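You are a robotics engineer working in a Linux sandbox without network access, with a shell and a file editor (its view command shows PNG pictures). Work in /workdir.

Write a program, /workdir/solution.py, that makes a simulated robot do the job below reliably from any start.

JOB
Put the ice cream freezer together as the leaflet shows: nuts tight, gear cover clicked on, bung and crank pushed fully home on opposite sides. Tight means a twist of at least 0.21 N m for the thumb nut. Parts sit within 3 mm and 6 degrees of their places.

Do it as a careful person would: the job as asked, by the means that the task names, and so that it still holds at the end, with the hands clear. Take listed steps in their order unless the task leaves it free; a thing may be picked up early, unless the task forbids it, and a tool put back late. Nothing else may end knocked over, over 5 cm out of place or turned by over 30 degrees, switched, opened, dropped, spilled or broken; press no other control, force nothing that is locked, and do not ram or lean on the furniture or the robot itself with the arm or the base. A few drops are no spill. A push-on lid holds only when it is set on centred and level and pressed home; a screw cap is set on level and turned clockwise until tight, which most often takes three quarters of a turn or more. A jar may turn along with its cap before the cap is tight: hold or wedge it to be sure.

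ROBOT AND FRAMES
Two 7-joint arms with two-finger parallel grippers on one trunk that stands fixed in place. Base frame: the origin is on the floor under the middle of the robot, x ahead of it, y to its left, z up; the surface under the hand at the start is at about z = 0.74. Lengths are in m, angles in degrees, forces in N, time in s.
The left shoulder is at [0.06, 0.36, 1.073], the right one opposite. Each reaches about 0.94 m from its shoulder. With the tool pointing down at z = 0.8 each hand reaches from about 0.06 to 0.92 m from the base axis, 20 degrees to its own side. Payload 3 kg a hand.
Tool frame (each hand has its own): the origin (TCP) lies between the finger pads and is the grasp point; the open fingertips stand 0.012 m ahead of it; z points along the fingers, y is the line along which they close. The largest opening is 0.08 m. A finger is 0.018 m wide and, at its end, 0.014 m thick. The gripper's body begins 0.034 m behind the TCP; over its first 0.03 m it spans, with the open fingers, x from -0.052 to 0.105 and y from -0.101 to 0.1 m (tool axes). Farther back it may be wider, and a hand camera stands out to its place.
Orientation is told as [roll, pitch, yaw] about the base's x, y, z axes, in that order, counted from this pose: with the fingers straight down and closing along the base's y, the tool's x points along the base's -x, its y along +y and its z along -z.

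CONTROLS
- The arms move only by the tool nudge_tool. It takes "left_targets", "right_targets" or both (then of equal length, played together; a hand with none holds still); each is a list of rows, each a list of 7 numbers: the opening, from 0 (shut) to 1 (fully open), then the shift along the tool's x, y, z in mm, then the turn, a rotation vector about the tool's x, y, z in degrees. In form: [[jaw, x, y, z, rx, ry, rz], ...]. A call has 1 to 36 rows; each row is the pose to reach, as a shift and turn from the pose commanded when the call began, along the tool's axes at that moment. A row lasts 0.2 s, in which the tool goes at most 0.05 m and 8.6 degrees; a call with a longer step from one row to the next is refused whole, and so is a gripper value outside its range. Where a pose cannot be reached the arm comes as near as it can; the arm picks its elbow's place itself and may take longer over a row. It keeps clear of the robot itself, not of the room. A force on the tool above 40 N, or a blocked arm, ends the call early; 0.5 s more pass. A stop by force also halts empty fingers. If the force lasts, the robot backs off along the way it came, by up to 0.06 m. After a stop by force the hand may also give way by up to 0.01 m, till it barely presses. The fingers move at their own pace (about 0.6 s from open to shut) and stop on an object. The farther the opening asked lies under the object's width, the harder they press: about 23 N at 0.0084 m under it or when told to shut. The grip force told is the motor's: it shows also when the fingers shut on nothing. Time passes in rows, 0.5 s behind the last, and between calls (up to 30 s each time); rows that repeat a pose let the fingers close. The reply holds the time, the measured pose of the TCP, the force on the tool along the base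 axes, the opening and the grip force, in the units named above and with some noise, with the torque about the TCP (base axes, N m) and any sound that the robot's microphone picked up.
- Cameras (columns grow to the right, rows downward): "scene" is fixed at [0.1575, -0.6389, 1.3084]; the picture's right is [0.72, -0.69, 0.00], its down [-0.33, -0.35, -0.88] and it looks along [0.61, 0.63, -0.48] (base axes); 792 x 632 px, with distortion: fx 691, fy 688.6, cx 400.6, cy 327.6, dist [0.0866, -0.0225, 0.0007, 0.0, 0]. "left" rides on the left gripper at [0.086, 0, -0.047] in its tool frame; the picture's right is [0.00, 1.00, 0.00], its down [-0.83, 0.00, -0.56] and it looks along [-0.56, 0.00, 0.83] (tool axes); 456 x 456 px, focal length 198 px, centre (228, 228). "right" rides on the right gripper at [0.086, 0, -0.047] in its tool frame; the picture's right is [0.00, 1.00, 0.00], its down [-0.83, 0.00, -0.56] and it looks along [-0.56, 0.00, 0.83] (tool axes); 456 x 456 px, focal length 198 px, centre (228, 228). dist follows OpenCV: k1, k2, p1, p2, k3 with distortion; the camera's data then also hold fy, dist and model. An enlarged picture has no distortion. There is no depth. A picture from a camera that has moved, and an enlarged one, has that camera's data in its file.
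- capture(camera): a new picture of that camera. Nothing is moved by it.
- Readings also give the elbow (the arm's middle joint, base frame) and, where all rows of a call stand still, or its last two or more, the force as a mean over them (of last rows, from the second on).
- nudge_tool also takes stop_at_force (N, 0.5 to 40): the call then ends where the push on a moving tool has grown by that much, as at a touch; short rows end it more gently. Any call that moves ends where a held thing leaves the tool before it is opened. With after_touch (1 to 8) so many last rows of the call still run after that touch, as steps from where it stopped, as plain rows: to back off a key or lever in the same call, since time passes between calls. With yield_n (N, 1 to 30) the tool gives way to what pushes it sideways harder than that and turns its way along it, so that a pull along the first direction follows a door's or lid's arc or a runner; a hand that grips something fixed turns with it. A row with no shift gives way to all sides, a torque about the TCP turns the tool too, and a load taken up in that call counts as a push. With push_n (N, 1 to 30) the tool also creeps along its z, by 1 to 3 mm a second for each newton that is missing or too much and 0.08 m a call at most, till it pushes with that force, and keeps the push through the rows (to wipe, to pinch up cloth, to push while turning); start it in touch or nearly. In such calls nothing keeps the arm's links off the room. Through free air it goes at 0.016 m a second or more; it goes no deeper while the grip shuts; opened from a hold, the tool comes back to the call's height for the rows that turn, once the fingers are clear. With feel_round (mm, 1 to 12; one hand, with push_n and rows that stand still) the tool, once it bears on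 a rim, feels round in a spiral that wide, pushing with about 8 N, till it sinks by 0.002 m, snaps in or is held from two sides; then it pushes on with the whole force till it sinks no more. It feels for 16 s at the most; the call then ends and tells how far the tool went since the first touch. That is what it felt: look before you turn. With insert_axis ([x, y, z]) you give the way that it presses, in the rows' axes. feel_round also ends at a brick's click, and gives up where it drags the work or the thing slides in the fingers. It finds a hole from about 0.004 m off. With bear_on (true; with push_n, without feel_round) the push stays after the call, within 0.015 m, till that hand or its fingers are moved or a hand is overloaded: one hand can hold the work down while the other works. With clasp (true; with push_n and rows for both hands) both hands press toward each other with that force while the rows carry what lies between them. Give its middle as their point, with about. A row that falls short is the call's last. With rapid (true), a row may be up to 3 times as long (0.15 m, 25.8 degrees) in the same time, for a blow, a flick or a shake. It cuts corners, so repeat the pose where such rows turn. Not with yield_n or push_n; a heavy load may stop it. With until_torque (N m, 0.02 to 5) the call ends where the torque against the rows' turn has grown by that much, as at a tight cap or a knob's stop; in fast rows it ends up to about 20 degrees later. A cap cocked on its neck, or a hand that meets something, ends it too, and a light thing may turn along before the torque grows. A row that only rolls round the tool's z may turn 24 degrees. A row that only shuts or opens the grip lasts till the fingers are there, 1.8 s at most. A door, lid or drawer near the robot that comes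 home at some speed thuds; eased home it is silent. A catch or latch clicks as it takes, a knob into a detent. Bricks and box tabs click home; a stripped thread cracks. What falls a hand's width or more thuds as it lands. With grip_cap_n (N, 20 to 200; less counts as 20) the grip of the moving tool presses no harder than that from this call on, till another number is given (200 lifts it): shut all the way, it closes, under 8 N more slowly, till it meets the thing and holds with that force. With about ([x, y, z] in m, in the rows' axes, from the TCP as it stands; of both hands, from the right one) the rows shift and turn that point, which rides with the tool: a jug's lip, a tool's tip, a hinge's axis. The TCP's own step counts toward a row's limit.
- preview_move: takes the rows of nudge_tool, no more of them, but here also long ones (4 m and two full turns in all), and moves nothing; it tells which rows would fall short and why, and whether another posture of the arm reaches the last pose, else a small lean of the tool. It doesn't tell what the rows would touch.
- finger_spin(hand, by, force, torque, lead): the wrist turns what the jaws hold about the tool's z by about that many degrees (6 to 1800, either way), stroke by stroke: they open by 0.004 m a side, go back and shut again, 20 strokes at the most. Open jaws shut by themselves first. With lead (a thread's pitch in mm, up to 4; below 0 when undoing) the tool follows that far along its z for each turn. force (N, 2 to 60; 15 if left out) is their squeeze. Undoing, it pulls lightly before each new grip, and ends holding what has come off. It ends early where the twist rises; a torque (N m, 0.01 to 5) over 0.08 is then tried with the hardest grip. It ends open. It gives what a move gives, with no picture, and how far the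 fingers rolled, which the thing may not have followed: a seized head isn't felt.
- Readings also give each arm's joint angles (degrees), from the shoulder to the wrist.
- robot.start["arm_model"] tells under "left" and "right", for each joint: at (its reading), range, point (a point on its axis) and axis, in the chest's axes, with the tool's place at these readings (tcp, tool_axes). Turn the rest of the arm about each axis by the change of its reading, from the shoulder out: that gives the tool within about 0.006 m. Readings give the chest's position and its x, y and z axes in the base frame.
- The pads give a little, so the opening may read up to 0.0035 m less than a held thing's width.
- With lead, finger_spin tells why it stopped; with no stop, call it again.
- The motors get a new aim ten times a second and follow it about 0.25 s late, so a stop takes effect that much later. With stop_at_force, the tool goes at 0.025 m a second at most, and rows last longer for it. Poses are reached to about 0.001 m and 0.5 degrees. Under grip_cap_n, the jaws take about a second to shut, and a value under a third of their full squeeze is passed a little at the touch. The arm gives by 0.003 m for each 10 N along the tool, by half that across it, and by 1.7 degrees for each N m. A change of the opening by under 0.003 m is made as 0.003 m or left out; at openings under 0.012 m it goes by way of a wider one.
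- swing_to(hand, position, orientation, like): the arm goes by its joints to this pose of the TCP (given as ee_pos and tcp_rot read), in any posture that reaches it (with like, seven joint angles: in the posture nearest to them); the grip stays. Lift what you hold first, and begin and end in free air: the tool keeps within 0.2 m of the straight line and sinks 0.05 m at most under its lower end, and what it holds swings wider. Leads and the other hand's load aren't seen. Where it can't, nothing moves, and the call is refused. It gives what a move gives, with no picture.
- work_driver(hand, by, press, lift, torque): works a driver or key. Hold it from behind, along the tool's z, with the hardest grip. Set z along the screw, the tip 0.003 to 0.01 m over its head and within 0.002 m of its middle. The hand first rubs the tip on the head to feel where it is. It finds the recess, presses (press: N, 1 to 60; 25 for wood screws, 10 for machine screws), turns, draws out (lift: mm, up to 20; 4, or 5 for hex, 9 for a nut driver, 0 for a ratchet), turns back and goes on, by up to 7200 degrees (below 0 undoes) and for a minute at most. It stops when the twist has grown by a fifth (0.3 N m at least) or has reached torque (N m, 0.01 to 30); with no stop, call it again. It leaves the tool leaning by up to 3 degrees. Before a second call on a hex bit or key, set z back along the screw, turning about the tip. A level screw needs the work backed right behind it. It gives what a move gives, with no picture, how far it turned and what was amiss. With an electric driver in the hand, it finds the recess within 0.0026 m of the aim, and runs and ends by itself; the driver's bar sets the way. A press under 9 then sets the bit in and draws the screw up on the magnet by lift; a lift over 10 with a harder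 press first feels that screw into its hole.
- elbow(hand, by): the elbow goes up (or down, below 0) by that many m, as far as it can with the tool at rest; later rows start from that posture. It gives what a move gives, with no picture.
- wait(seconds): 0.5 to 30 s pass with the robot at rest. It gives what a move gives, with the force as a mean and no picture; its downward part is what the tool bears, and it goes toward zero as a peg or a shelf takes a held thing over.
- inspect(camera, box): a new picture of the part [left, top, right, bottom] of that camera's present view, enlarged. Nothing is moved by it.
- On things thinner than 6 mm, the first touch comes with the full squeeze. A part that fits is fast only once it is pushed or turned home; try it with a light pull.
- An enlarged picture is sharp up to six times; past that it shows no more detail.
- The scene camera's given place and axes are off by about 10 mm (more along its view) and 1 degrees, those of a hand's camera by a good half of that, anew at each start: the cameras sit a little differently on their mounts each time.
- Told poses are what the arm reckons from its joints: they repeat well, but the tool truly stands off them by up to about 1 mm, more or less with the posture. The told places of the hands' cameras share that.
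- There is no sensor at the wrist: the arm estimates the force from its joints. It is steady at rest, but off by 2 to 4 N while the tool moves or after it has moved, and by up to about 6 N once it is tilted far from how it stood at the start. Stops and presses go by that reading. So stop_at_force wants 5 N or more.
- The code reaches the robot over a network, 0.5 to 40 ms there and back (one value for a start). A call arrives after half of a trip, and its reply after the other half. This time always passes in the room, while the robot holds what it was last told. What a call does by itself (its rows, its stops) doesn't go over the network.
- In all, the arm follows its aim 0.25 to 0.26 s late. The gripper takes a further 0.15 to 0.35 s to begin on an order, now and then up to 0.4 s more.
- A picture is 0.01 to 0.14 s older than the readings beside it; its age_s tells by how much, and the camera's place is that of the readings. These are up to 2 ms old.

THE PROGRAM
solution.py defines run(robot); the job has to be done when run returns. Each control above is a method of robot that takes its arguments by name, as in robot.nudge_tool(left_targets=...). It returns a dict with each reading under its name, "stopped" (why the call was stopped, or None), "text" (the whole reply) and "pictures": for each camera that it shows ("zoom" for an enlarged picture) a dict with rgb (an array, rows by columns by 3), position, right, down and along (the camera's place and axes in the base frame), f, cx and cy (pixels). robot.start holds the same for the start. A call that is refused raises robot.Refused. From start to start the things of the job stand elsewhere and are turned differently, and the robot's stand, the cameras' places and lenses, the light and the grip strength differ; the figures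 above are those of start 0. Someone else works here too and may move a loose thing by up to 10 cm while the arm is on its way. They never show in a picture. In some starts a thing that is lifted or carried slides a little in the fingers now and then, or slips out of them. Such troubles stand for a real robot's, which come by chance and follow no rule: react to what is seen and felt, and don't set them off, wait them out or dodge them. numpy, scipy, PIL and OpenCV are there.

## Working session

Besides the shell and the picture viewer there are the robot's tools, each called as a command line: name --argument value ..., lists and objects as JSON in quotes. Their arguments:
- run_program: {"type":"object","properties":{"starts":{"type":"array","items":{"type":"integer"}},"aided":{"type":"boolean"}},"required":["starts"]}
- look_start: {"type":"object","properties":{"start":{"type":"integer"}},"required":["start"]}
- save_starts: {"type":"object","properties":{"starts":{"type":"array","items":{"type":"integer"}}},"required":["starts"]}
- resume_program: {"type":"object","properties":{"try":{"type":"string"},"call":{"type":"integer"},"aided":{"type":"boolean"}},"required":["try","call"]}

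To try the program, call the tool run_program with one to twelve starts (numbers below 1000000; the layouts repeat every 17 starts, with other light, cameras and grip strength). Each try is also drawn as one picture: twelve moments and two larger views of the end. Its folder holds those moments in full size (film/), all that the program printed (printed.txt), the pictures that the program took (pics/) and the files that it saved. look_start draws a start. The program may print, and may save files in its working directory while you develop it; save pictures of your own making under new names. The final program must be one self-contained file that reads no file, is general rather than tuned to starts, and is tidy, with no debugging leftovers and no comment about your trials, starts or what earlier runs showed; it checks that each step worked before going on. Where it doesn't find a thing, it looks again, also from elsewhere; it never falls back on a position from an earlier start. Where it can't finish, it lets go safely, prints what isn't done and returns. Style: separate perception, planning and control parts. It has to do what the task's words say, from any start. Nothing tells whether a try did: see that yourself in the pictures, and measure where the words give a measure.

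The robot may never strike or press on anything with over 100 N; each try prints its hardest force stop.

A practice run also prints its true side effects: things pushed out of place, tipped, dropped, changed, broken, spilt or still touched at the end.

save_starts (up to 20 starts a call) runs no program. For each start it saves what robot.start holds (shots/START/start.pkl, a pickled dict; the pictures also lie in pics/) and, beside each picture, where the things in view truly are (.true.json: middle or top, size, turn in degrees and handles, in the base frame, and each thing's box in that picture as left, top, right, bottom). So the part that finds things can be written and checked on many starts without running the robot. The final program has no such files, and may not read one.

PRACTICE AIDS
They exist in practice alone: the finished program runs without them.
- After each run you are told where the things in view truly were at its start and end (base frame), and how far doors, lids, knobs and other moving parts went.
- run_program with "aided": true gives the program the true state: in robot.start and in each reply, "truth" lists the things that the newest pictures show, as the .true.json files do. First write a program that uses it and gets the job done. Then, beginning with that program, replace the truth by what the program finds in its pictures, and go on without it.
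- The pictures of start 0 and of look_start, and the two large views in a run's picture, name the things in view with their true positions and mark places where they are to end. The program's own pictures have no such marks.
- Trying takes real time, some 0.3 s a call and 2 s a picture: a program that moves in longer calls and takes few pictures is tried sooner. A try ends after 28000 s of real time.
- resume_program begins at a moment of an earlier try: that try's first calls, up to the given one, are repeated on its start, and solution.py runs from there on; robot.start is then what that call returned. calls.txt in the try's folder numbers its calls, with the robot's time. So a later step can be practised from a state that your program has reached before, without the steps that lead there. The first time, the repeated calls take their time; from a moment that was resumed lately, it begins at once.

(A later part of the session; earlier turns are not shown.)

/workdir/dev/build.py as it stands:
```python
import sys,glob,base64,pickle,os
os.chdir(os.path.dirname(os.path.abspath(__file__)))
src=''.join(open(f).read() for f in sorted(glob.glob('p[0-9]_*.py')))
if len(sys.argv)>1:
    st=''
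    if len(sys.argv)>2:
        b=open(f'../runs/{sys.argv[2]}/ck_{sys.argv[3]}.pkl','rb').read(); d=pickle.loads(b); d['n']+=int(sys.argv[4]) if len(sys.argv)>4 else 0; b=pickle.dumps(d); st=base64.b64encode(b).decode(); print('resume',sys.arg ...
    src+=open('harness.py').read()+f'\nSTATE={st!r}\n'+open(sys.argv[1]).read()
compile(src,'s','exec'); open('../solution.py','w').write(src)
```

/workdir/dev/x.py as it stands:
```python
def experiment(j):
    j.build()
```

```bash
cd /workdir/dev; cat p4_planning.py; cat harness.py
```

```text
# ----------------------------------------------------------------------------
# Planning: what an arm can reach, how far it stays from things, and its ways
# ----------------------------------------------------------------------------

SHOULDERS = {"left": np.array([0.06, 0.36, 1.073]), "right": np.array([0.06, -0.36, 1.073])}
UPPER_ARM, FOREARM, WRIST_OFFSET, HAND_LENGTH = 0.3266, 0.3928, 0.088, 0.207
ROLL_MIDDLE, ROLL_RANGE = -45.0, 164.0
DOWN = pose(axes=np.diag([-1.0, 1.0, -1.0]))
FULL_GAP = 0.08
TUB_FOOT = 0.065
HOVER, ABOVE_ALL = 0.07, 1.0


def tool_pose(position, yaw=0.0, pitch=0.0, roll=0.0):
    return pose(position) @ turn(Z, yaw) @ turn(Y, pitch) @ turn(X, roll) @ DOWN


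def aimed_at(point, distance, yaw, pitch=0.0):
    """The tool pose from which the hand's camera looks at the point."""
    axes = tool_pose((0, 0, 0), yaw, pitch)
    return moved(axes, point - apply(axes @ CAMERA, distance * Z))


@dataclass
class Posture:
    """The arm behind a tool pose, with its elbow up. Each link is two ends and a radius."""

    links: list
    slack: float
    swivel: float
    bend: float
    roll: float

    @classmethod
    def of(cls, side, tool):
        shoulder, axis = SHOULDERS[side], tool[:3, 2]
        flange = tool[:3, 3] - HAND_LENGTH * axis
        forearm = unit(unit(flange - shoulder) - 0.3 * Z)
        for _ in range(4):
            across = unit(forearm - (forearm @ axis) * axis)
            wrist = flange - WRIST_OFFSET * across
            span, way = np.linalg.norm(wrist - shoulder), unit(wrist - shoulder)
            ahead = min((UPPER_ARM ** 2 - FOREARM ** 2 + span ** 2) / (2 * span), UPPER_ARM)
            up = unit(Z - way[2] * way)
            elbow = shoulder + ahead * way + np.sqrt(max(UPPER_ARM ** 2 - ahead ** 2, 0)) * up
            link = unit(wrist - elbow)
            forearm = unit(link - 0.215 * unit(up - (up @ link) * link))
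        sideways = np.cross(way, up)
        swivel = np.degrees(np.arctan2(axis @ sideways, axis @ np.cross(forearm, sideways)))
        bend = np.degrees(np.arccos(np.clip(forearm @ axis, -1, 1)))
        mirror = -1 if side == "left" else 1
        roll = mirror * np.degrees(np.arctan2(across @ tool[:3, 1], -across @ tool[:3, 0]))
        inward = mirror * np.cross(across, axis)
        links = [(flange, wrist, 0.06), (wrist, wrist - FOREARM * forearm, 0.065),
                 (wrist + 0.08 * inward, wrist - 0.3 * forearm + 0.06 * inward, 0.07)]
        return cls(links, UPPER_ARM + FOREARM - span, swivel, bend, wrap(roll - ROLL_MIDDLE))

    def possible(self, margin=1.0):
        return (self.slack > 2 * MM + 6 * MM * margin and abs(self.roll) < ROLL_RANGE - 10 * margin
                and self.bend > 6 + 10 * margin and abs(self.swivel) < 130 - 15 * margin)

    @property
    def strain(self):
        return ramp(-self.slack, -0.04, 0) ** 2 + ramp(abs(self.roll), 110, ROLL_RANGE) ** 2 + ramp(-self.bend, -35, -10) ** 2


def distance_to_link(points, a, b):
    share = np.clip((points - a) @ (b - a) / ((b - a) @ (b - a)), 0, 1)
    return np.linalg.norm(points - a - share[:, None] * (b - a), axis=1)


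class Surroundings:
    """Everything that one hand has to keep clear of, as points, and the tool poses that led to trouble."""

    FAR = 0.04

    def __init__(self, solids, shunned=()):
        self.clouds, self.shunned = [], shunned
        for shape, where in solids:
            centre, radius = shape.ball()
            self.clouds.append((apply(where, shape.skin(6 * MM)[0]), apply(where, centre), radius))

    def near(self, centre, radius):
        clouds = [points for points, middle, size in self.clouds if np.linalg.norm(middle - centre) < size + radius + self.FAR]
        points = np.vstack(clouds + [np.empty((0, 3))])
        return points[np.linalg.norm(points - centre, axis=1) < radius + self.FAR]

    def room_for(self, shape, where):
        centre, radius = shape.ball()
        points = self.near(apply(where, centre), radius)
        return float(np.min(shape.distance(apply(inverse(where), points)), initial=self.FAR))

    def room_for_arm(self, side, tool, gap):
        hand, arm = hand_shape(round(gap, 3)), Posture.of(side, tool)
        body = apply(tool, np.vstack(hand.hulls()[6:]))
        room = min(self.room_for(hand, tool), body[:, 2].min() - TABLE)
        for a, b, radius in arm.links:
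            points = self.near((a + b) / 2, np.linalg.norm(b - a) / 2 + radius)
            room = min(room, np.min(distance_to_link(points, a, b), initial=min(a[2], b[2]) - TABLE) - radius)
        return room


def spin_between(start, goal):
    """How much of the turn from one pose to the other goes about the vertical."""
    _, _, z, w = Rotation.from_matrix(goal[:3, :3] @ start[:3, :3].T).as_quat()
    return wrap(2 * np.degrees(np.arctan2(z, w)))


def upright(tool):
    return tool_pose(tool[:3, 3], spin_between(DOWN, tool))


def sweep(start, goal, step, angle, laps=0):
    """Poses from start to goal: along a line, turning about the vertical and leaning over evenly."""
    spin = spin_between(start, goal) + 360 * laps
    tip = rotation_of(turn(Z, -spin) @ pose(axes=goal[:3, :3] @ start[:3, :3].T))
    way = goal[:3, 3] - start[:3, 3]
    count = max(1, int(np.ceil(max(np.linalg.norm(way) / step, np.hypot(spin, np.linalg.norm(tip)) / angle))))
    return [pose(start[:3, 3] + share * way) @ turn(Z, share * spin) @ turn(tip, share) @ pose(axes=start[:3, :3])
            for share in np.arange(1, count + 1) / count]


def way_between(side, start, goal, step=0.015, angle=4.0):
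    """The sweep that turns the way round that the wrist allows."""
    def winding(laps):
        rolls = [Posture.of(side, tool).roll for tool in [start] + sweep(start, goal, 0.1, 30, laps)]
        return abs(np.unwrap(rolls, period=360)).max() + abs(laps)

    return sweep(start, goal, step, angle, min((0, 1, -1), key=winding))


def lifted(side, tool, height):
    """The tool raised to at least that height, and drawn in as far as the arm needs."""
    tool = moved(tool, max(height - tool[2, 3], 0) * Z)
    inward = unit((SHOULDERS[side] - tool[:3, 3]) * (1, 1, 0))
    return moved(tool, inward * max(15 * MM - Posture.of(side, tool).slack, 0) * 1.2)


def route_corners(side, start, goal):
    """Ways worth trying, the simplest first: straight, lifted, and lifted with the hand upright."""
    yield [start, goal]
    for height in np.arange(min(start[2, 3], goal[2, 3]) + 0.04, 1.27, 0.04):
        first, last = lifted(side, start, height), lifted(side, goal, height)
        yield [start, first, last, goal]
        if max(lean(start @ DOWN), lean(goal @ DOWN)) > 12:
            yield [start, first, lifted(side, upright(first), height), lifted(side, upright(last), height), last, goal]


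class Router:
    """Finds a clear way for a hand and its load."""

    def __init__(self, side, start, goal, gap, load, surroundings):
        self.side, self.start, self.goal = side, start, goal
        self.gap, self.load, self.surroundings = gap, load, surroundings
        self.ends = [(tool[:3, 3], self.room(tool)) for tool in (start, goal)]
        self.least_bend = min([22.0] + [Posture.of(side, tool).bend - 4 for tool in (start, goal)])

    def room(self, tool):
        free = self.surroundings.room_for_arm(self.side, tool, self.gap)
        return min(free, self.surroundings.room_for(self.load.shape, tool @ self.load.local)) if self.load else free

    def legs(self, corners):
        return [way_between(self.side, a, b) for a, b in zip(corners, corners[1:]) if not np.allclose(a, b, atol=1e-4)]

    def margin(self, tool):
        """The share of the wanted room that is left at this pose."""
        arm = Posture.of(self.side, tool)
        if not arm.possible(0) or arm.bend < self.least_bend:
            return 0.0
        wanted = min([15 * MM] + [free - 0.3 * abs(free) + 0.05 * np.linalg.norm(tool[:3, 3] - end) for end, free in self.ends])
        return min(1 + (self.room(tool) - wanted) / (abs(wanted) + MM), 1.0)

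    def best(self, ways):
        """The first of the ways with all the wanted room, else the one with the most."""
        best, best_margin = None, 0.3
        for corners in ways:
            least = 1.0
            for tool in itertools.chain(*self.legs(corners)):
                if (least := min(least, self.margin(tool))) <= best_margin:
                    break
            else:
                best, best_margin = corners, least
                if least == 1.0:
                    break
        return best

    def step_aside(self, tool):
        """A pose near the tool from which the way up is clear."""
        asides = [moved(tool, reach * turn(Z, angle)[:3, 0] + 0.02 * Z) for reach in (0.03, 0.07) for angle in range(0, 360, 45)]
        way = self.best([tool, aside, lifted(self.side, aside, ABOVE_ALL)] for aside in [tool] + asides)
        return way[1] if way else tool

    def ways(self):
        yield from route_corners(self.side, self.start, self.goal)
        for corners in route_corners(self.side, self.step_aside(self.start), self.step_aside(self.goal)):
            yield [self.start, *corners, self.goal]

    def plan(self):
        """The poses along the way; None if there is no way."""
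        corners = self.best(self.ways())
        return corners and [tool for leg in self.legs(corners) for tool in leg[:-1:2] + leg[-1:]]


@dataclass
class Grasp:
    """A tool pose in a part's frame, the part's width there and the opening to come with.

    A makeshift grasp only serves to move the part on the table.
    """

    tool: np.ndarray
    width: float
    opening: float
    cost: float = 0.0
    makeshift: bool = False


def grasps_for(thing):
    def made(point, yaws, pitches, width, opening, cost=0.0, makeshift=False):
        return [Grasp(inverse(thing.rest) @ tool_pose(np.array(point) * MM, yaw, pitch), width * MM, opening * MM,
                      cost + abs(pitch - pitches[0]) / 20, makeshift) for yaw in yaws for pitch in pitches]

    def round_about(grasps, angles):
        return [replace(grasp, tool=turn(Z, angle) @ grasp.tool) for angle in angles for grasp in grasps]

    anyway, square_on, both_ways = range(0, 360, 15), range(0, 360, 90), (0, 180)
    if thing.kind == "tub":
        return (round_about(made((0, 84, 150), both_ways, (0,), 12, 44), np.arange(16) * 22.5)
                + round_about(made((104, 0, 179), both_ways, (0,), 28, 48, 1), (0, 90, -90)))
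    if thing.kind == "can":
        return round_about(made((0, 45.2, 134), both_ways, (0, -12, -24, -34), 4, 20), anyway)
    if thing.kind == "dasher":
        return made((0, 0, 187), square_on, (0, -10, -18, -25, -32, -40), 6.9, 30)
    if thing.kind == "lid":
        return made((0, 0, 31), anyway, (0, -15, 15, -25), 30, 50)
    if thing.kind == "frame":
        return [grasp for x in (50, 62, 76) for grasp in made((x, 0, 22), both_ways, (0, -15, 15), 22, 40, (x - 50) / 20)]
    if thing.kind == "nut":
        return made((0, 0, 13.5), anyway, (0,), 27, 48) + made((0, 0, 16), anyway, (20, -20, 32), 27, 48, 2, True)
    if thing.kind == "gear":
        return made((0, 0, 23), square_on, (0, -15, 15, -25, 25), 19.2, 36)
    if thing.kind == "cover":
        return made((0, 0, 42), anyway, (0, -12, -24, -32), 24, 46)
    if thing.kind == "bung":
        return made((-13, 0, 16.5), (180,), (40, 34), 20, 40) + made((-9, 0, 15), both_ways, (0, 20, -20, 35), 20, 40, 2, True)
    return made((8, 0, 15), (180,), (0, -10, -20), 24, 42) + made((9, 0, 17), (0,), (10, 20, 0, 30), 24, 42, 1)


def tool_cost(side, tools, gap, surroundings):
    """How awkward these tool poses are; infinite if one is out of reach or lacks room."""
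    arms = [Posture.of(side, tool) for tool in tools]
    if not all(arm.possible() for arm in arms):
        return np.inf
    room = min(surroundings.room_for_arm(side, tool, gap) for tool in tools)
    if room < 3 * MM:
        return np.inf
    farthest = max(apply(tool, np.vstack(hand_shape(FULL_GAP).hulls()))[:, 0].max() for tool in tools)
    troubles = sum(distance < 0.09 and angle < 25 for distance, angle in (apart(tools[0], tool) for tool in surroundings.shunned))
    return 2 * max(arm.strain for arm in arms) + 2 * ramp(-room, -0.02, 0) ** 2 + 50 * max(farthest - 0.93, 0) + 2 * troubles


@dataclass
class Choice:
    """A hand and a grasp that bring a part to a goal, and the tool poses on its last stretch."""

    side: str
    grasp: Grasp
    goal: np.ndarray
    cost: float
    tools: list

    def blocked_by(self, shape, where):
        surroundings = Surroundings([(shape, where)])
        return min(surroundings.room_for_arm(self.side, tool, self.grasp.opening) for tool in self.tools) < 0.012


class GraspPlanner:
    """Chooses among a part's grasps in given surroundings."""

    def __init__(self, grasps, surroundings, sides=SIDES):
        self.grasps, self.surroundings, self.sides, self.costs = grasps, surroundings, sides, {}

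    def cost(self, side, tool, gap, approach):
        key = side, *np.round(np.r_[tool[:3].ravel(), gap, approach], 3)
        if key not in self.costs:
            self.costs[key] = tool_cost(side, stretch(tool, approach), gap, self.surroundings)
        return self.costs[key]

    def choose(self, start, goals, approach=0.04 * Z):
        """The best way to bring the part from the start (None: anywhere) to one of the goals; None if there is none."""
        best, least = None, np.inf
        for side, grasp in itertools.product(self.sides, self.grasps if goals else []):
            tool = (goals[0] if start is None else start) @ grasp.tool
            base = grasp.cost + 3 * abs(tool[1, 3] - SHOULDERS[side][1])
            if base < least and start is not None:
                base += self.cost(side, tool, grasp.opening, HOVER * Z)
            for goal in goals if base < least else []:
                end = goal @ grasp.tool
                total = base + apart(tool, end)[1] / 300
                if total < least and (total := total + self.cost(side, end, grasp.width + 0.012, approach)) < least:
                    best, least = Choice(side, grasp, goal, total, stretch(end, approach)), total
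        return best

    def access(self, where):
        """The best way to take the part where it is."""
        return self.choose(where, [where], HOVER * Z)


def stretch(tool, approach):
    return [moved(tool, share * approach) for share in (0, 1, 0.5)]


def free_places(thing, taken):
    """Places for the part on the table, within easy reach and away from the taken points; the nearest first."""
    grid = np.mgrid[0.55:0.8:0.02, -0.46:0.64:0.02].reshape(2, -1).T
    size = np.linalg.norm((thing.outline - thing.spot)[:, :2], axis=1).max()
    room = cKDTree(taken[:, :2]).query(grid)[0] - size
    usable = (room > 0.015) & (grid[:, 0] - size > TABLE_AREA[0] + 0.02)
    merit = np.linalg.norm(grid - thing.spot[:2], axis=1) - 3 * np.minimum(room, 0.05)
    return [grid[i] for i in np.argsort(merit) if usable[i]]


def drag_twist(start, goal, hold):
    """The twist on a grip that drags the tub from start to goal, as a lever of its friction."""
    spin, way = np.radians(spin_between(start, goal)), goal[:3, 3] - start[:3, 3]
    levers = [np.cross(where[:3, :3] @ hold[:3, 3], way)[2] for where in [start] + sweep(start, goal, 0.04, 20)]
    return np.abs(TUB_FOOT ** 2 * spin - np.array(levers)).max() / np.hypot(np.linalg.norm(way), TUB_FOOT * spin)


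# ---- development harness (not part of the final program) ----
import pickle, time, base64, traceback, re
class Tap:
    def __init__(s, robot, n0): s.r=robot; s.n=n0; s.start=robot.start; s.Refused=robot.Refused; s.truth={}; s.log=open('log.txt','w'); s.clock=0
    def __getattr__(s, name):
        def f(**k):
            t=time.time()
            try: r=getattr(s.r,name)(**k)
            finally: s.n+=1
            s.clock=r.get('clock',s.clock)
            for x in r.get('truth') or []: s.truth[x['name']+(str(sum('nut' in y['name'] and y['centre'][1]>x['centre'][1] for y in r['truth'])) if 'nut' in x['name'] else '')]=x
            if name not in('inspect','capture','preview_move'):
                h=k.get('hand') or ('left' if 'left_targets' in k else 'right'); rows=k.get(h+'_targets',[])
                rest=' | '.join(l for l in r['text'].split('\n') if l and not l.startswith(('left_','right_','chest','clock','left joints allow','right joints allow','stopped')))
                print(s.n,name,h,len(rows),np.round(rows[-1],1).tolist() if rows else '',{a:b for a,b in k.items() if 'targets' not in a},'->',r[h+'_ee_pos'],r[h+'_tcp_rot'],'F',r[h+'_contact_force'],'gap',r[h+'_finger_gap'],round(r[h+'_grip_force']),'t',s.clock,(r['stopped'] or '').replace('; the commanded pose is now the measured one','').replace('the force on the tool changed by as much as was asked','FORCE'),rest,(lambda o:('OTHER',r[o+'_ee_pos'],r[o+'_contact_force']) if np.linalg.norm(r[o+'_contact_force'])>6 else '')('left' if h=='right' else 'right'),'%.1fs'%(time.time()-t),file=s.log,flush=True)
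            return r
        return f
JOB=None; SHOTS=[]
def say(*a): print('##',f'[{JOB.rig.robot.n}]',*a,file=JOB.rig.robot.log,flush=True)
def state_of(job):
    sc=job.scene; nm=lambda c: getattr(c,'side',None) or getattr(c,'name',None)
    return dict(things={n:(t.local,nm(t.carrier)) for n,t in sc.things.items()},mounts=sc.mounts,w=sc.mount_weight,tc=sc.table_colours,op={s:h.opening for s,h in job.hands.items()},held={s:h.held_width for s,h in job.hands.items()},
        n=job.rig.robot.n,reading={k:v for k,v in job.rig.reading.items() if k not in('pictures',)},to_do=job.to_do,seen={t.name:p for t,p in job.last_seen.items()},picked={t.name:(p,nm(c)) for t,(p,c) in job.picked_from.items()},bracing=nm(job.bracing))
def checkpoint(name):
    pickle.dump(state_of(JOB),open(f'ck_{name}.pkl','wb')); say('checkpoint',name)
def restore(job,st):
    sc=job.scene; by=lambda c: job.hands.get(c) or sc.things.get(c)
    for n,(l,c) in st['things'].items(): sc[n].local=l; sc[n].carrier=by(c)
    sc.mounts=st['mounts']; sc.mount_weight=st['w']; sc.table_colours=st['tc']
    for s,h in job.hands.items(): h.opening=st['op'][s]; h.held_width=st.get('held',{}).get(s,0)
    job.to_do=list(st.get('to_do',job.to_do)); job.last_seen={sc[n]:p for n,p in st.get('seen',{}).items()}; job.picked_from={sc[n]:(p,by(c)) for n,(p,c) in st.get('picked',{}).items()}; job.bracing=by(st.get('bracing'))
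    if 'left_ee_pos' not in job.rig.reading: job.rig.reading=st['reading']
def fmt(T): return 'None' if T is None else '%s rot %s'%(np.round(T[:3,3]/MM,1),np.round(Rotation.from_matrix(T[:3,:3]).as_euler('xyz',degrees=True),1))
def overlay(sc,view,things,k=1):
    im=cv2.resize(view.rgb,None,fx=k,fy=k,interpolation=cv2.INTER_CUBIC).copy()
    for t in things:
        if not t.known: continue
        w=sc.pose_in(view,t); P=sc.edge_points(view,t,w)[0]
        for u in sc.project(view,apply(w,P)): cv2.circle(im,tuple(int(x) for x in ((u+.5)*k-.5)*16),14*k,(255,0,255),-1,cv2.LINE_AA,4)
    return im
NV=[0]
def dump(views,things,tag):
    for v in views:
        NV[0]+=1; im=overlay(JOB.scene,v,things); cv2.putText(im,f'{NV[0]} {tag}',(3,14),0,.5,(255,255,0),1)
        cv2.imwrite(f'v{NV[0]:03d}.jpg',im[...,::-1],[1,90])
_vi=View.__init__
def _init(s,p,st): _vi(s,p,st); s.picture=p
View.__init__=_init
def wrap_method(cls,name,before=None,after=None):
    raw=cls.__dict__[name]; static=isinstance(raw,staticmethod); f=raw.__func__ if static else raw
    def g(*a,**k):
        if before: before(*a,**k)
        r=f(*a,**k)
        if after: after(r,*a,**k)
        return r
    setattr(cls,name,staticmethod(g) if static else g)
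LAST=[None]
wrap_method(Scene,'agreement',after=lambda r,*a:LAST.__setitem__(0,r))
def _shown(r,s,thing,views):
    print('#  agree',thing.name,np.round(LAST[0],2),'' if r else 'NO',getattr(thing.carrier,'side',None) or getattr(thing.carrier,'name',''),fmt(thing.local),'v%d'%(NV[0]+1),file=JOB.rig.robot.log,flush=True); dump(views[-3:],[thing],thing.name)
wrap_method(Scene,'shows',after=_shown)
def _found(r,s,thing,views):
    say('find',thing.name,len(views),fmt(thing.local),np.round(s.agreement(thing,views),2) if r else '')
    if JOB.last_seen: dump(views[-2:],[thing],'find '+thing.name)
wrap_method(Scene,'find',after=_found)
def truth(*names):
    for k,t in JOB.rig.robot.truth.items():
        if any(n in k for n in names): say('TRUTH',k,t['centre'],t['yaw'],t['tilt'],t['foot_top_z'])
def _trouble(s,*a):
    Exception.__init__(s,*a); say('TROUBLE',*a,[f'{f.name}' for f in traceback.extract_stack()[:-1] if f.name not in('g','<module>','run','experiment','build','persist')][-5:]); print(JOB.rig.robot.n,JOB.to_do[:1],*a)
Trouble.__init__=_trouble
wrap_method(Assembly,'fit',before=lambda s,t:(checkpoint(t.name.replace(' ','')+'_%d'%s.rig.robot.n)),after=lambda r,s,t:(say('DONE',t.name,fmt(t.local),'short %.1f'%(s.short(t)/MM),'clicks',s.rig.clicks),truth('tub',t.kind)))
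wrap_method(Worker,'recover',before=lambda s:checkpoint('recover_%d'%s.rig.robot.n))
wrap_method(Worker,'grip',before=lambda s,h,t,g:say('grip',t.name,h.side,fmt(t.pose@g.tool)))
wrap_method(Worker,'set_down',before=lambda s,h,w,c=None:say('set_down',s.load_of(h).name,fmt(w)))
wrap_method(Worker,'let_go',before=lambda s,h,o,c=None,*a,**k:c and say('release',s.load_of(h).name,fmt(inverse(s.seat_of(s.load_of(h)))@s.load_of(h).pose)))
wrap_method(Hand,'stir',before=lambda h,w,r:say('FEEL',JOB.load_of(h).name,fmt(inverse(JOB.seat_of(JOB.load_of(h)))@JOB.load_of(h).pose)))
TW=[]
_tw=Hand.twist.fget
Hand.twist=property(lambda h:(TW.append(_tw(h)),TW[-1])[1])
wrap_method(Assembly,'holds_fast',after=lambda r,h:(say('twists',np.round(TW,2),r),TW.clear()))
def run(robot):
    global JOB
    np.set_printoptions(suppress=True,linewidth=200)
    st=pickle.loads(base64.b64decode(STATE)) if STATE else None
    JOB=Assembly(Tap(robot,st['n'] if st else 0)); t=time.time()
    if st:
        restore(JOB,st); d=[np.linalg.norm(np.subtract(JOB.rig.reading[h+'_ee_pos'],st['reading'][h+'_ee_pos'])) for h in SIDES]
        say('replay off by',np.round(np.array(d)/MM,1))
        if max(d)>.006: print('DIVERGED'); return
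    try: experiment(JOB); print('ALL DONE')
    except Exception as e: print('STOP',JOB.rig.robot.n,repr(e),[f'{f.name}:{f.lineno}' for f in traceback.extract_tb(e.__traceback__)][2:]); say(traceback.format_exc())
    finally:
        if not JOB.to_do or st is None: JOB.withdraw()
    say('real s',round(time.time()-t))
def go_on(j,tries=8):
    while j.to_do:
        j.rig.clicks=0; j.persist(j.fit,j.scene[j.to_do[0]],tries=tries); j.to_do.pop(0)
```

```bash
cd /workdir/dev; sed -n 1,330p p3_perception.py
```

```text
# ----------------------------------------------------------------------------
# Perception: finds the parts in the hand cameras' pictures by colour and edges
# ----------------------------------------------------------------------------

SIDES = ("left", "right")
TABLE = 0.74
TABLE_AREA = (0.52, 1.10, -0.53, 0.73)
CAMERA = pose((0.086, 0, -0.047), np.c_[Y, unit((-0.827, 0, -0.562)), unit((-0.562, 0, 0.827))])
CAMERA_SIZE, CAMERA_FOCAL = 456, 198.0
MOUNT_SPREAD = np.array([5 * MM] * 3 + [0.01] * 3)
ARM_SPREAD = 0.4 * MM
CHANCE = 0.3
COLOURS = ("wood", "brass", "green", "red", "steel", "dark")


def spread(xy=0.0, z=0.0, tilt=0.0, yaw=0.0):
    """How far a pose may be off, given in mm and degrees."""
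    return np.r_[np.broadcast_to(xy, 2) * MM, z * MM, np.radians(np.broadcast_to(tilt, 2)), np.radians(yaw)] + 1e-6


def lattice(one_way, other_way, reach):
    """Shifts along two directions, 2 mm apart."""
    ticks = np.arange(-reach, reach + MM, 2 * MM)
    return np.array([a * one_way + b * other_way for a in ticks for b in ticks])


def ramp(value, low, high):
    return np.clip((value - low) / (high - low), 0, 1)


@dataclass(eq=False)
class Thing:
    """A part and what is known of its place. It rests on its carrier: the table, a hand or a part.

    It looks the same after a turn by its period (0: any turn). Its mark is a patch of plain colour
    to search for. The edges of a landmark help to place its carrier.
    """

    name: str
    shape: Shape
    period: float = 0
    mark: tuple = (0, 0, 0)
    mark_radius: float = 0
    mark_colour: str = ""
    rest: np.ndarray = field(default_factory=pose)
    landmark: bool = False
    carrier: object = None
    local: np.ndarray = None

    @property
    def known(self):
        return self.local is not None and getattr(self.carrier, "known", True)

    @property
    def pose(self):
        return self.local if self.carrier is None else self.carrier.pose @ self.local

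    @property
    def position(self):
        return self.pose[:3, 3]

    @property
    def spot(self):
        """Where its mark is."""
        return apply(self.pose, np.array(self.mark) * MM)

    @property
    def outline(self):
        return apply(self.pose, np.vstack(self.shape.hulls()))

    @property
    def yaw(self):
        return heading(self.pose @ inverse(self.rest))

    @property
    def holder(self):
        """The side of the hand that holds it, if any."""
        return getattr(self.carrier, "side", None)

    @property
    def kind(self):
        return self.name.split()[-1]

    def put(self, where, carrier=None):
        self.carrier = carrier
        self.local = where if carrier is None else inverse(carrier.pose) @ where

    def lying(self, x, y, yaw):
        """Its pose on the table, with its mark at x, y."""
        mark = apply(self.rest, np.array(self.mark) * MM)
        return flat(x, y, TABLE, yaw) @ shift(-mark[0], -mark[1]) @ self.rest


def make_things():
    things = [
        Thing("tub", tub_shape(), 360, (0, 0, 120), 70, "wood"),
        Thing("frame", frame_shape(), 360, (0, 0, 12), 34, "green", landmark=True),
        Thing("cover", cover_shape(), 0, (0, 0, 22), 30, "green"),
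        Thing("crank", crank_shape(), 360, (60, 0, -72), 12, "red", shift(z=12 * MM) @ turn(X, 90)),
        Thing("block", block_shape(), 90, (0, 0, 21), 42, "wood"),
        Thing("dasher", dasher_shape(), 180, (0, 0, 17), 42, "wood", shift(z=4 * MM)),
        Thing("can", can_shape(), 0, (0, 0, 140), 40, "dark"),
        Thing("lid", lid_shape(), 0, (0, 0, 12), 46, "steel"),
        Thing("gear", gear_shape(), 90, (0, 0, 8), 26, "brass"),
        Thing("bung", bung_shape(), 360, (-4, 0, 16), 11, "wood"),
        Thing("first nut", nut_shape(), 0, (0, 0, 13), 12, "brass"),
        Thing("second nut", nut_shape(), 0, (0, 0, 13), 12, "brass"),
    ]
    for name, side in (("first stud", 1), ("second stud", -1)):
        things.append(Thing(name, stud_shape(), landmark=True, carrier=things[0], local=shift(y=side * STUD_SPAN * MM)))
    return {thing.name: thing for thing in things}


@dataclass(eq=False)
class Stance:
    """Where the hands stood for some pictures, and how far the camera's arm was truly off."""

    side: str
    tools: dict
    gaps: dict
    offset: np.ndarray = field(default_factory=lambda: np.zeros(3))


class View:
    """One picture, with its colour and edge maps."""

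    def __init__(self, picture, stance):
        self.stance, self.side = stance, stance.side
        self.rgb = np.asarray(picture["rgb"])
        axes = Rotation.from_matrix(np.c_[picture["right"], picture["down"], picture["along"]]).as_matrix()
        self.told = pose(picture["position"], axes)
        self.focal, self.centre = picture["f"], np.array([picture["cx"], picture["cy"]]) - 0.5
        self.size = np.array(self.rgb.shape[1::-1])
        self.image = cv2.GaussianBlur(16 * np.sqrt(self.rgb.astype(np.float32) + 4), (0, 0), 0.8)
        self.noise = float(np.median(np.linalg.norm(self.image[::3, 2::3] - self.image[::3, :-2:3], axis=2))) / 2
        self.table_colour = None
        self._colours, self._edges, self._reduced = None, None, {}

    def reduced(self, factor):
        """The same picture with fewer pixels."""
        if factor <= 1:
            return self
        if factor not in self._reduced:
            size = self.size // factor
            rgb = cv2.resize(self.rgb[:size[1] * factor, :size[0] * factor], size, interpolation=cv2.INTER_AREA)
            cx, cy = (self.centre + 0.5) / factor
            right, down, along, position = self.told[:3].T
            view = View(dict(rgb=rgb, right=right, down=down, along=along, position=position,
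                             f=self.focal / factor, cx=cx, cy=cy), self.stance)
            view.table_colour, view.noise = self.table_colour, self.noise
            self._reduced[factor] = view
        return self._reduced[factor]

    def logs(self):
        """Red against green, blue against green, and brightness."""
        v = np.log(cv2.GaussianBlur(self.rgb.astype(np.float32), (0, 0), 0.7) + 6)
        return np.dstack([v[..., 0] - v[..., 1], v[..., 2] - v[..., 1], v.max(2)])

    def colour(self, name):
        if self._colours is None:
            logs = self.logs()
            a, b = logs[..., 0] - self.table_colour[0], logs[..., 1] - self.table_colour[1]
            bare = (abs(a) < 0.04) & (abs(b) < 0.04)
            light = logs[..., 2] - (np.median(logs[..., 2][bare]) if bare.mean() > 0.05 else self.table_colour[2])
            red = ramp(a + b, 0.3, 0.55)
            grey = ramp(a - b, 0.04, 0.1) * (1 - ramp(a - b, 0.3, 0.45)) * ramp(a, -0.04, 0.0)
            maps = {
                "wood": ramp(a, 0.08, 0.16) * ramp(-b, 0.1, 0.2) * (1 - ramp(-a - b, 0.25, 0.45)) * (1 - red),
                "brass": ramp(a, -0.02, 0.06) * ramp(-b, 0.15, 0.3) * ramp(-a - b, 0.08, 0.22),
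                "green": ramp(-a, 0.02, 0.12) * ramp(-b, 0.05, 0.13),
                "red": red,
                "steel": grey * ramp(light, -0.45, -0.15),
                "dark": grey * ramp(-light, 0.1, 0.45),
            }
            maps["brass"] = np.maximum(maps["brass"], 0.5 * ramp(self.rgb[..., :2].min(2), 235, 250))
            self._colours = {key: (255 * value).astype(np.uint8) for key, value in maps.items()}
        return self._colours[name]

    def edge_maps(self):
        """How strong an edge runs near each pixel, for eight directions of its normal."""
        if self._edges is None:
            gx, gy = (cv2.Sobel(self.image, cv2.CV_32F, i, 1 - i, scale=1 / 8) for i in (1, 0))
            xx, xy, yy = (gx * gx).sum(2), (gx * gy).sum(2), (gy * gy).sum(2)
            angles = np.arange(8) * np.pi / 8
            along = [np.sqrt(np.maximum(c * c * xx + 2 * c * s * xy + s * s * yy, 0))
                     for c, s in zip(np.cos(angles), np.sin(angles))]
            maps = [np.sqrt(ramp(along[k] - along[k - 4], 1.5 * self.noise, 1.5 * self.noise + 14)) for k in range(8)]
            self._edges = np.array([cv2.GaussianBlur(255 * m, (0, 0), 1.2) for m in maps]).astype(np.uint8)
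        return self._edges

    def pixels(self, local):
        return local[..., :2] / np.maximum(local[..., 2:], 1e-3) * self.focal + self.centre

    def inside(self, uv, margin=3):
        return ((uv >= margin) & (uv < self.size - 1 - margin)).all(-1)

    def lookup(self, uv):
        at = np.clip(np.rint(uv), 0, self.size - 1).astype(int)
        return at[..., 1], at[..., 0]


@dataclass
class Edges:
    """The edges of one part as measured in one picture."""

    thing: Thing
    view: View
    points: np.ndarray
    pixels: np.ndarray
    normals: np.ndarray
    found: np.ndarray
    scale: float


class Scene:
    """What is known of all parts and of the cameras' true places on the hands."""

    def __init__(self):
        self.things = make_things()
        self.mounts = {side: np.zeros(6) for side in SIDES}
        self.mount_weight = np.diag(np.tile(MOUNT_SPREAD, 2) ** -2.0)
        self.table_colours = {}

    def __getitem__(self, name):
        return self.things[name]

    def known(self, but=()):
        return [thing for thing in self.things.values() if thing.known and thing not in but]

    def pieces(self, thing):
        """The part and what it carries, each with its pose in the part's frame."""
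        carried = {other: other.local for other in self.things.values() if other.carrier is thing}
        return {thing: np.eye(4), **carried}

    def view(self, picture, stance):
        view = View(picture, stance)
        if view.side not in self.table_colours:
            grid = np.mgrid[0.55:0.9:0.005, -0.5:0.7:0.005].reshape(2, -1).T
            uv = self.project(view, np.c_[grid, np.full(len(grid), TABLE)])
            samples = view.logs()[view.lookup(uv[view.inside(uv) & (uv[:, 1] < 0.6 * view.size[1])])]
            self.table_colours[view.side] = np.median(samples, axis=0)
        view.table_colour = self.table_colours[view.side]
        return view

    def camera(self, view):
        return moved(view.told @ twist(self.mounts[view.side]), view.stance.offset)

    def project(self, view, points):
        return view.pixels(apply(inverse(self.camera(view)), points))

    def tool(self, view, side):
        tool = view.stance.tools[side]
        return moved(tool, view.stance.offset) if side == view.side else tool

    def pose_in(self, view, thing):
        return self.tool(view, thing.holder) @ thing.local if thing.holder else thing.pose

    def solids(self, view, but=()):
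        found = [(thing.shape, self.pose_in(view, thing)) for thing in self.known(but)]
        for side in SIDES:
            found.append((hand_shape(round(view.stance.gaps[side], 3), side != view.side), self.tool(view, side)))
        return found

    def visible(self, view, thing, where, points):
        """Which of the part's points show in the picture when it stands there."""
        eye, world = self.camera(view)[:3, 3], apply(where, points)
        seen = view.inside(self.project(view, world))
        pieces = self.pieces(thing)
        for shape, at in [(piece.shape, where @ local) for piece, local in pieces.items()] + self.solids(view, pieces):
            if seen.any():
                back = inverse(at)
                seen[seen] = ~shape.hides(apply(back, world[seen]), apply(back, eye))
        return seen

    def edge_points(self, view, thing, where):
        eye, found = self.camera(view)[:3, 3], []
        for piece, local in self.pieces(thing).items():
            if piece is thing or piece.landmark:
                points, tangents = piece.shape.edges(apply(inverse(where @ local), eye))
                found.append((apply(local, points), tangents @ local[:3, :3].T))
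        points, tangents = map(np.vstack, zip(*found))
        seen = self.visible(view, thing, where, points)
        return points[seen], tangents[seen]

    def face_points(self, view, thing, where):
        points, normals, colours = thing.shape.skin()
        toward = unit(apply(inverse(where), self.camera(view)[:3, 3]) - points)
        facing = np.random.RandomState(0).permutation(np.flatnonzero((toward * normals).sum(1) > 0.3))
        chosen = np.concatenate([facing[colours[facing] == name][:150] for name in COLOURS])
        chosen = chosen[self.visible(view, thing, where, points[chosen])]
        return points[chosen], colours[chosen]

    def normals(self, view, where, points, tangents):
        uv = self.project(view, apply(where, points))
        along = unit(self.project(view, apply(where, points + 0.1 * MM * tangents)) - uv)
        return uv, np.c_[-along[:, 1], along[:, 0]]

    def scale(self, view, point):
        """Pixels to the metre at that point."""
        return view.focal / max(apply(inverse(self.camera(view)), point)[2], 0.02)

    # Searching

    def seeds(self, thing, views, count, step=4 * MM):
        """The places on the table that best show the colour of the part's mark."""
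        x0, x1, y0, y1 = TABLE_AREA
        grid = np.moveaxis(np.mgrid[x0:x1:step, y0:y1:step], 0, -1)
        height = TABLE + apply(thing.rest, np.array(thing.mark) * MM)[2]
        points = np.dstack([grid, np.full(grid.shape[:2], height)])
        total, weight = np.zeros(grid.shape[:2]), np.zeros(grid.shape[:2])
        for view in views:
            covered = np.zeros(view.rgb.shape[:2], np.uint8)
            for shape, at in self.solids(view, but=[thing]):
                for corners in shape.hulls():
                    local = apply(inverse(self.camera(view)) @ at, corners)
                    if (local[:, 2] > 0.01).sum() > 2:
                        hull = cv2.convexHull(view.pixels(local[local[:, 2] > 0.01]).astype(np.int32))
                        cv2.fillConvexPoly(covered, hull, 1)
            uv = self.project(view, points)
            at = view.lookup(uv)
            usable = view.inside(uv) & (covered[at] == 0)
            total += usable * view.colour(thing.mark_colour)[at] / 255
            weight += usable
        evidence = total / (weight + 0.3)
        radius = thing.mark_radius * MM / step
        evidence = cv2.GaussianBlur(evidence, (0, 0), 0.6 * radius) - 0.5 * cv2.GaussianBlur(evidence, (0, 0), 1.6 * radius)
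        found = []
        while len(found) < count and evidence.max() > 0.05:
```

```bash
cd /workdir/dev; sed -n 330,640p p3_perception.py
```

```text
        while len(found) < count and evidence.max() > 0.05:
            at = np.unravel_index(evidence.argmax(), evidence.shape)
            found.append(grid[at])
            evidence[np.linalg.norm(grid - grid[at], axis=2) < max(thing.mark_radius, 18) * MM] = 0
        return found

    def match(self, thing, views, where, offsets):
        """How well edges and colours fit the part there, for each of the shifts."""
        total, weight = np.zeros(len(offsets)), 0.0
        for view in views:
            view = view.reduced(round(self.scale(view, apply(where, thing.shape.ball()[0])) / 900))
            points, tangents = self.edge_points(view, thing, where)
            if len(points) < 12:
                continue
            normals = self.normals(view, where, points, tangents)[1]
            bins = np.rint(np.arctan2(normals[:, 1], normals[:, 0]) * 8 / np.pi).astype(int) % 8
            rows, columns = view.lookup(self.project(view, apply(where, points) + offsets[:, None]))
            score = view.edge_maps()[bins, rows, columns].mean(1) / 255
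            faces, colours = self.face_points(view, thing, where)
            rows, columns = view.lookup(self.project(view, apply(where, faces) + offsets[:, None]))
            for name in set(colours):
                chosen = colours == name
                score += 0.5 * view.colour(name)[rows[:, chosen], columns[:, chosen]].sum(1) / 255 / len(faces)
            share = len(points) * min(self.scale(view, where[:3, 3]), 1500)
            total, weight = total + share * score, weight + share
        return total / (weight + 1e-9)

    def best_near(self, thing, views, place, reach, yaws):
        """The best pose on the table with the mark within reach of that place, and its score."""
        ticks = np.linspace(-reach, reach, 2 * int(np.clip(reach / (2 * MM), 2, 7)) + 1)
        offsets = np.array([(x, y, 0) for x in ticks for y in ticks])
        scores = np.array([self.match(thing, views, thing.lying(*place, yaw), offsets) for yaw in yaws])
        i, k = np.unravel_index(scores.argmax(), scores.shape)
        return place + offsets[k, :2], yaws[i], scores[i, k]

    def search_near(self, thing, views, place):
        step = 15 if thing.name == "bung" else 10
        yaws = np.arange(0, thing.period, step) if thing.period else [0]
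        place, yaw, _ = self.best_near(thing, views, place, max(0.5 * thing.mark_radius, 10) * MM, yaws)
        yaws = yaw + np.linspace(-0.6, 0.6, 7) * step if thing.period else [0]
        place, yaw, score = self.best_near(thing, views, place, 6 * MM, yaws)
        return thing.lying(*place, yaw), score

    def find(self, thing, views):
        """Searches the whole table for the part; tells whether it was found."""
        thing.put(None)
        best, best_score = None, 0.0
        for place in self.seeds(thing, views, 4):
            where = self.search_near(thing, self.best_views(views, np.r_[place, TABLE], 3), place)[0]
            thing.put(where)
            self.fit({thing: self.on_table(thing)}, views, (3, 2, 1))
            if thing.name == "tub":
                self.count_staves(views)
                self.fit({thing: self.on_table(thing)}, views, (3, 2, 1))
            edges, colour = self.agreement(thing, views)
            if edges > 0.4 and colour > 0.4 and edges + 0.5 * colour > best_score:
                best, best_score = thing.pose, edges + 0.5 * colour
            thing.put(None)
            if best_score > 1.1:
                break
        thing.put(best)
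        return thing.known

    def count_staves(self, views):
        """Turns the tub by whole staves till its lugs and its spout fit best."""
        tub = self["tub"]
        turns = [tub.pose @ turn(Z, 22.5 * k) for k in range(16)]
        tub.put(max(turns, key=lambda where: self.match(tub, views, where, np.zeros((1, 3)))[0]))

    def find_dasher(self, views):
        """Looks for the dasher upright in its block."""
        dasher, block = self["dasher"], self["block"]
        dasher.put(None)
        if block.known:
            views = self.best_views(views, block.position + 0.1 * Z, 3)
            dasher.put(self.search_near(dasher, views, block.position[:2])[0], block)
            self.fit({dasher: spread(xy=1, yaw=10)}, views, (3, 2, 1))
            if self.agreement(dasher, views)[0] < 0.35:
                dasher.put(None)
        return dasher.known

    def confirm(self, thing, views, reach=8 * MM, angle=12):
        """Measures a part on the table anew; tells whether it still lies about where it was."""
        before, carrier = thing.pose, thing.carrier
        yaws = thing.yaw + (np.arange(-angle, angle + 1, 4) if thing.period else np.zeros(1))
        place, yaw, _ = self.best_near(thing, views, thing.spot[:2], reach, yaws)
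        thing.put(thing.lying(*place, yaw), carrier)
        self.fit({thing: self.on_table(thing)}, views, (4, 2.5, 1.5, 0.8), arm_spread=1e-6)
        if not self.shows(thing, views):
            thing.put(before, carrier)
            return False
        return True

    def track(self, thing, views, freedom, turns=(), offsets=np.zeros((1, 3))):
        """Measures a part near its pose; tells whether it shows there.

        Where it fits poorly, the best of these other poses and shifts take over if they fit clearly better.
        """
        def refit(where):
            thing.put(where, thing.carrier)
            self.fit({thing: freedom}, views, (3, 2, 1, 0.6), arm_spread=1e-6)
            hits, count = self.edge_hits(thing, views)
            return hits - CHANCE * count, hits > 0.85 * count > 0, thing.pose

        before = thing.pose
        support, sure, best = refit(before)
        if turns and not sure:
            support = 1.12 * max(support, 0) + 3
            scores = np.array([self.match(thing, views, where, offsets) for where in turns])
            for i in np.argsort(-scores.max(1))[:3]:
                other, sure, where = refit(moved(turns[i], offsets[scores[i].argmax()]))
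                if other > support:
                    support, best = other, where
        thing.put(best, thing.carrier)
        if not self.shows(thing, views):
            thing.put(before, thing.carrier)
            return False
        return True

    def track_tub(self, views):
        tub = self["tub"]
        tub.put(tub.lying(*tub.position[:2], tub.yaw))
        turns = [tub.pose @ turn(Z, angle) for angle in range(-9, 10, 3)]
        return self.track(tub, views, spread(xy=3, z=1, tilt=0.3, yaw=2), turns, lattice(X, Y, 24 * MM))

    def track_load(self, thing, views):
        """Measures how a part sits between the fingers, where it may have slid or swung."""
        tool = thing.carrier.pose
        turns = [tool @ turn(Y, angle) @ thing.local for angle in range(-30, 31, 6)]
        freedom = spread(xy=(1.5, 0.5), z=1.0, tilt=(1.0, 3.0), yaw=2.0)
        return self.track(thing, views, freedom, turns, lattice(tool[:3, 0], tool[:3, 2], 12 * MM))

    def track_fitted(self, thing, views, way=None):
        """Measures a part on the tub: across its seat and, if its way in is given, along that."""
        freedom = spread(xy=1.5, z=0.3, yaw=4 if thing.period else 0)
        turns = [thing.pose @ turn(Z, angle) for angle in (range(-42, 45, 6) if 0 < thing.period < 360 else [0])]
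        if way is None:
            return self.track(thing, views, freedom, turns)
        freedom[:3] += 2 * MM * abs(way)
        return self.track(thing, views, freedom, turns, np.outer(np.arange(-30, 3) * MM, way))

    def shows(self, thing, views):
        edges, colour = self.agreement(thing, views)
        return edges > 0.65 or (edges > 0.5 and colour > 0.3)

    def best_views(self, views, point, count):
        showing = [view for view in views if view.inside(self.project(view, point), 12)]
        return sorted(showing, key=lambda view: -self.scale(view, point))[:count]

    @staticmethod
    def on_table(thing):
        return spread(xy=10, yaw=15 if thing.period else 0)

    # Fitting

    def measure(self, view, thing, reach):
        """Finds the part's edges in the picture, at most this many mm from where they are expected."""
        where = self.pose_in(view, thing)
        points, tangents = self.edge_points(view, thing, where)
        if len(points) < 6:
            return None
        uv, normals = self.normals(view, where, points, tangents)
        scale = self.scale(view, apply(where, points.mean(0)))
        span = int(max(2, reach * MM * scale)) + 1
        steps = np.arange(-span - 1, span + 2)
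        profile = 0
        for aside in range(-2, 3):
            at = uv[:, None] + steps[None, :, None] * normals[:, None] + aside * normals[:, None, ::-1] * (1, -1)
            profile = profile + cv2.remap(view.image, at.astype(np.float32), None, cv2.INTER_LINEAR,
                                          borderMode=cv2.BORDER_REPLICATE) / 5
        slope, steps = np.linalg.norm(profile[:, 2:] - profile[:, :-2], axis=2) / 2, steps[2:-2]
        before, here, after = slope[:, :-2], slope[:, 1:-1], slope[:, 2:]
        peak = (here > before) & (here >= after) & (here > 0.7 + 1.5 * view.noise)
        merit = peak * np.sqrt(here) * np.exp(-0.5 * (steps / (0.6 * span)) ** 2)
        at = np.arange(len(points)), merit.argmax(1)
        fine = np.clip(0.5 * (before[at] - after[at]) / (before[at] - 2 * here[at] + after[at] - 1e-6), -0.5, 0.5)
        return Edges(thing, view, points, uv + (steps[at[1]] + fine)[:, None] * normals, normals, merit[at] > 0, scale)

    def misses(self, edges):
        """How far the model's edges lie from the measured ones, in m."""
        world = apply(self.pose_in(edges.view, edges.thing), edges.points)
        return ((self.project(edges.view, world) - edges.pixels) * edges.normals).sum(1) / edges.scale

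    def fit(self, spreads, views, reaches, calibrate=False, arm_spread=ARM_SPREAD):
        """Moves the parts, within their spreads, onto their edges in the pictures.

        A held part moves in its hand's frame. With calibrate, the cameras' mounts are fitted too.
        """
        things, stances = list(spreads), list(dict.fromkeys(view.stance for view in views))
        columns = {thing: 12 + 6 * i + np.arange(6) for i, thing in enumerate(things)}
        columns.update({stance: 12 + 6 * len(things) + 3 * i + np.arange(3) for i, stance in enumerate(stances)})
        columns.update({side: 6 * i + np.arange(6) for i, side in enumerate(SIDES)})
        prior = np.diag(np.concatenate([[1e-7] * 12, *spreads.values(), [arm_spread] * 3 * len(stances)]) ** -2.0)
        if calibrate:
            prior[:12, :12] = self.mount_weight
        gone = np.concatenate([np.zeros(12 + 6 * len(things))] + [stance.offset for stance in stances])
        for reach in reaches:
            measured = [edges for view in views for thing in things if (edges := self.measure(view, thing, reach))]
            for loosening in (3.0, 1.5, 1.0):
                weight, pull = prior.copy(), -prior @ gone
                for edges in measured:
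                    used, jacobian = self.jacobian(edges, columns)
                    miss = self.misses(edges)
                    grain = max(0.15 * MM, 0.4 / edges.scale)
                    trust = edges.found / (1 + (miss / loosening / max(1.5 * grain, reach * MM / 3)) ** 2) ** 2
                    trust /= grain ** 2 * (2 + len(miss) / 30)
                    weight[np.ix_(used, used)] += jacobian.T @ (jacobian * trust[:, None])
                    pull[used] -= jacobian.T @ (trust * miss)
                step = np.linalg.solve(weight, pull)
                gone += step
                for side in SIDES:
                    self.mounts[side] = self.mounts[side] + calibrate * step[columns[side]]
                for stance in stances:
                    stance.offset = stance.offset + step[columns[stance]]
                for thing in things:
                    if thing.holder:
                        thing.local = twist(step[columns[thing]]) @ thing.local
                    else:
                        at = pose(thing.position)
                        thing.put(at @ twist(step[columns[thing]]) @ inverse(at) @ thing.pose, thing.carrier)
        return np.linalg.inv(np.linalg.inv(weight)[:12, :12])

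    def jacobian(self, edges, columns):
        view, thing = edges.view, edges.thing
        camera, where = self.camera(view), self.pose_in(view, thing)
        world = apply(where, edges.points)
        local = apply(inverse(camera), world)
        across = np.c_[edges.normals, -(edges.normals * local[:, :2]).sum(1) / local[:, 2]]
        across *= view.focal / local[:, 2:] / edges.scale
        way = across @ camera[:3, :3].T
        pivot = self.tool(view, thing.holder) if thing.holder else pose(where[:3, 3])
        jacobian = np.c_[way @ pivot[:3, :3], np.cross(world - pivot[:3, 3], way) @ pivot[:3, :3],
                         -across, -np.cross(local, across), -way * (thing.holder != view.side)]
        return np.r_[columns[thing], columns[view.side], columns[view.stance]], jacobian

    def edge_hits(self, thing, views):
        """How many points of the part's edges the pictures bear out, and how many show; far ones count less."""
        hits = count = 0.0
        for view in views:
            if edges := self.measure(view, thing, 1.0):
                near = abs(self.misses(edges)) < max(0.6 * MM, 0.9 / edges.scale)
                weight = min(edges.scale / 2000, 1)
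                hits, count = hits + weight * (edges.found & near).sum(), count + weight * len(near)
        return hits, count

    def face_hits(self, thing, views):
        """The same for the colours of its faces."""
        hits = count = 0.0
        for view in views:
            where = self.pose_in(view, thing)
            faces, colours = self.face_points(view, thing, where)
            rows, columns = view.lookup(self.project(view, apply(where, faces)))
            weight = min(self.scale(view, apply(where, thing.shape.ball()[0])) / 2000, 1)
            hits += weight * sum(view.colour(name)[row, column] / 255 for name, row, column in zip(colours, rows, columns))
            count += weight * len(faces)
        return hits, count

    def agreement(self, thing, views):
        """The shares of the part's edges and of its faces that the pictures bear out."""
        return tuple(hits / (count + 2.5) for hits, count in (self.edge_hits(thing, views), self.face_hits(thing, views)))

    def calibrate(self, things, views):
        """Learns where the cameras truly sit from parts seen in several stances."""
        spreads = {thing: self.on_table(thing) for thing in things}
        self.mount_weight = self.fit(spreads, views, (2, 1, 0.7), calibrate=True)

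    def find_tub(self, views):
        """Finds the tub and a first guess of the cameras' mounts; tells whether it was found."""
        tub = self["tub"]
        tub.put(None)
        for place in self.seeds(tub, views, 1):
            showing = self.best_views(views, np.r_[place, TABLE + 0.12], 12)
            stances = {view.stance: [other for other in showing if other.stance is view.stance] for view in showing}
            poses = [self.search_near(tub, group[:1], place)[0] for group in stances.values()]
            yaws = np.array([heading(where) for where in poses])
            agreeing = abs(wrap(yaws[:, None] - yaws)) < 10
            yaw = yaws[agreeing.sum(1).argmax()]
            places = np.array([self.best_near(tub, group[:1], place, 30 * MM, [yaw])[0] for group in stances.values()])
            tub.put(flat(*np.median(places, axis=0), TABLE, yaw))
            for stance, seen_at in zip(stances, places):
                stance.offset = np.r_[tub.position[:2] - seen_at, 0]
            spreads = {tub: self.on_table(tub)}
            self.fit(spreads, showing, (6, 4, 3, 2), arm_spread=10 * MM)
            self.count_staves(showing)
            self.fit(spreads, showing, (3, 2, 1), calibrate=True)
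            if min(self.agreement(tub, showing)) < 0.4:
                tub.put(None)
        return tub.known


def box_round(points, margin=8 * MM):
    """The square of a hand camera's view that holds these points (in its frame); None if none shows."""
    points = points[points[:, 2] > 0.03]
    uv = points[:, :2] / points[:, 2:] * CAMERA_FOCAL + CAMERA_SIZE / 2
    if not ((uv > 0) & (uv < CAMERA_SIZE)).all(1).any():
        return None
    low, high = np.clip(uv.min(0), 0, CAMERA_SIZE), np.clip(uv.max(0), 0, CAMERA_SIZE)
    half = int(np.clip((high - low).max() / 2 + CAMERA_FOCAL * margin / points[:, 2].mean(), CAMERA_SIZE / 12, CAMERA_SIZE / 2))
    middle = np.clip(np.rint((low + high) / 2), half, CAMERA_SIZE - half)
    return [*(middle - half), *(middle + half)]
```

```bash
cd /workdir/dev; export OMP_NUM_THREADS=1; python3 build.py x.py; wc -l ../solution.py; ls ../runs | tail -8; cat lg.sh; cat vm.py
```

```text
2327 ../solution.py
027_start1
028_start1
029_start1
030_start1
031_start37
031_start38
031_start39
031_start42
#!/bin/bash
# lg.sh RUN from to : compact log
awk -v a=${2:-0} -v b=${3:-99999} '{ if ($1 ~ /^[0-9]+$/) n=$1; if (n>=a && n<=b) print }' ../runs/$1/log.txt | sed -e 's/nudge_tool //; s/, / /g; s/  */ /g; s/ [0-9.]*s$//; s/{} //; s/|* *hardest press.*//; s/; the commanded pose now lies on the row.s line as far along as the tool got//' | cut -c1-${4:-260}
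import sys,glob
from mont import mont
from PIL import Image
d='../runs/'+sys.argv[1]; fs=sorted(glob.glob(d+'/v*.jpg'))
if len(sys.argv)>2:
    idx=[int(x) for x in sys.argv[2].split(',')] if ',' in sys.argv[2] else range(*map(int,sys.argv[2].split(':')))
    fs=[d+'/v%03d.jpg'%i for i in idx if d+'/v%03d.jpg'%i in fs]
c=int(sys.argv[3]) if len(sys.argv)>3 else 4
mont([Image.open(f) for f in fs],'/tmp/a.png',min(c,len(fs)),int(sys.argv[4]) if len(sys.argv)>4 else 400); print(len(fs))
```

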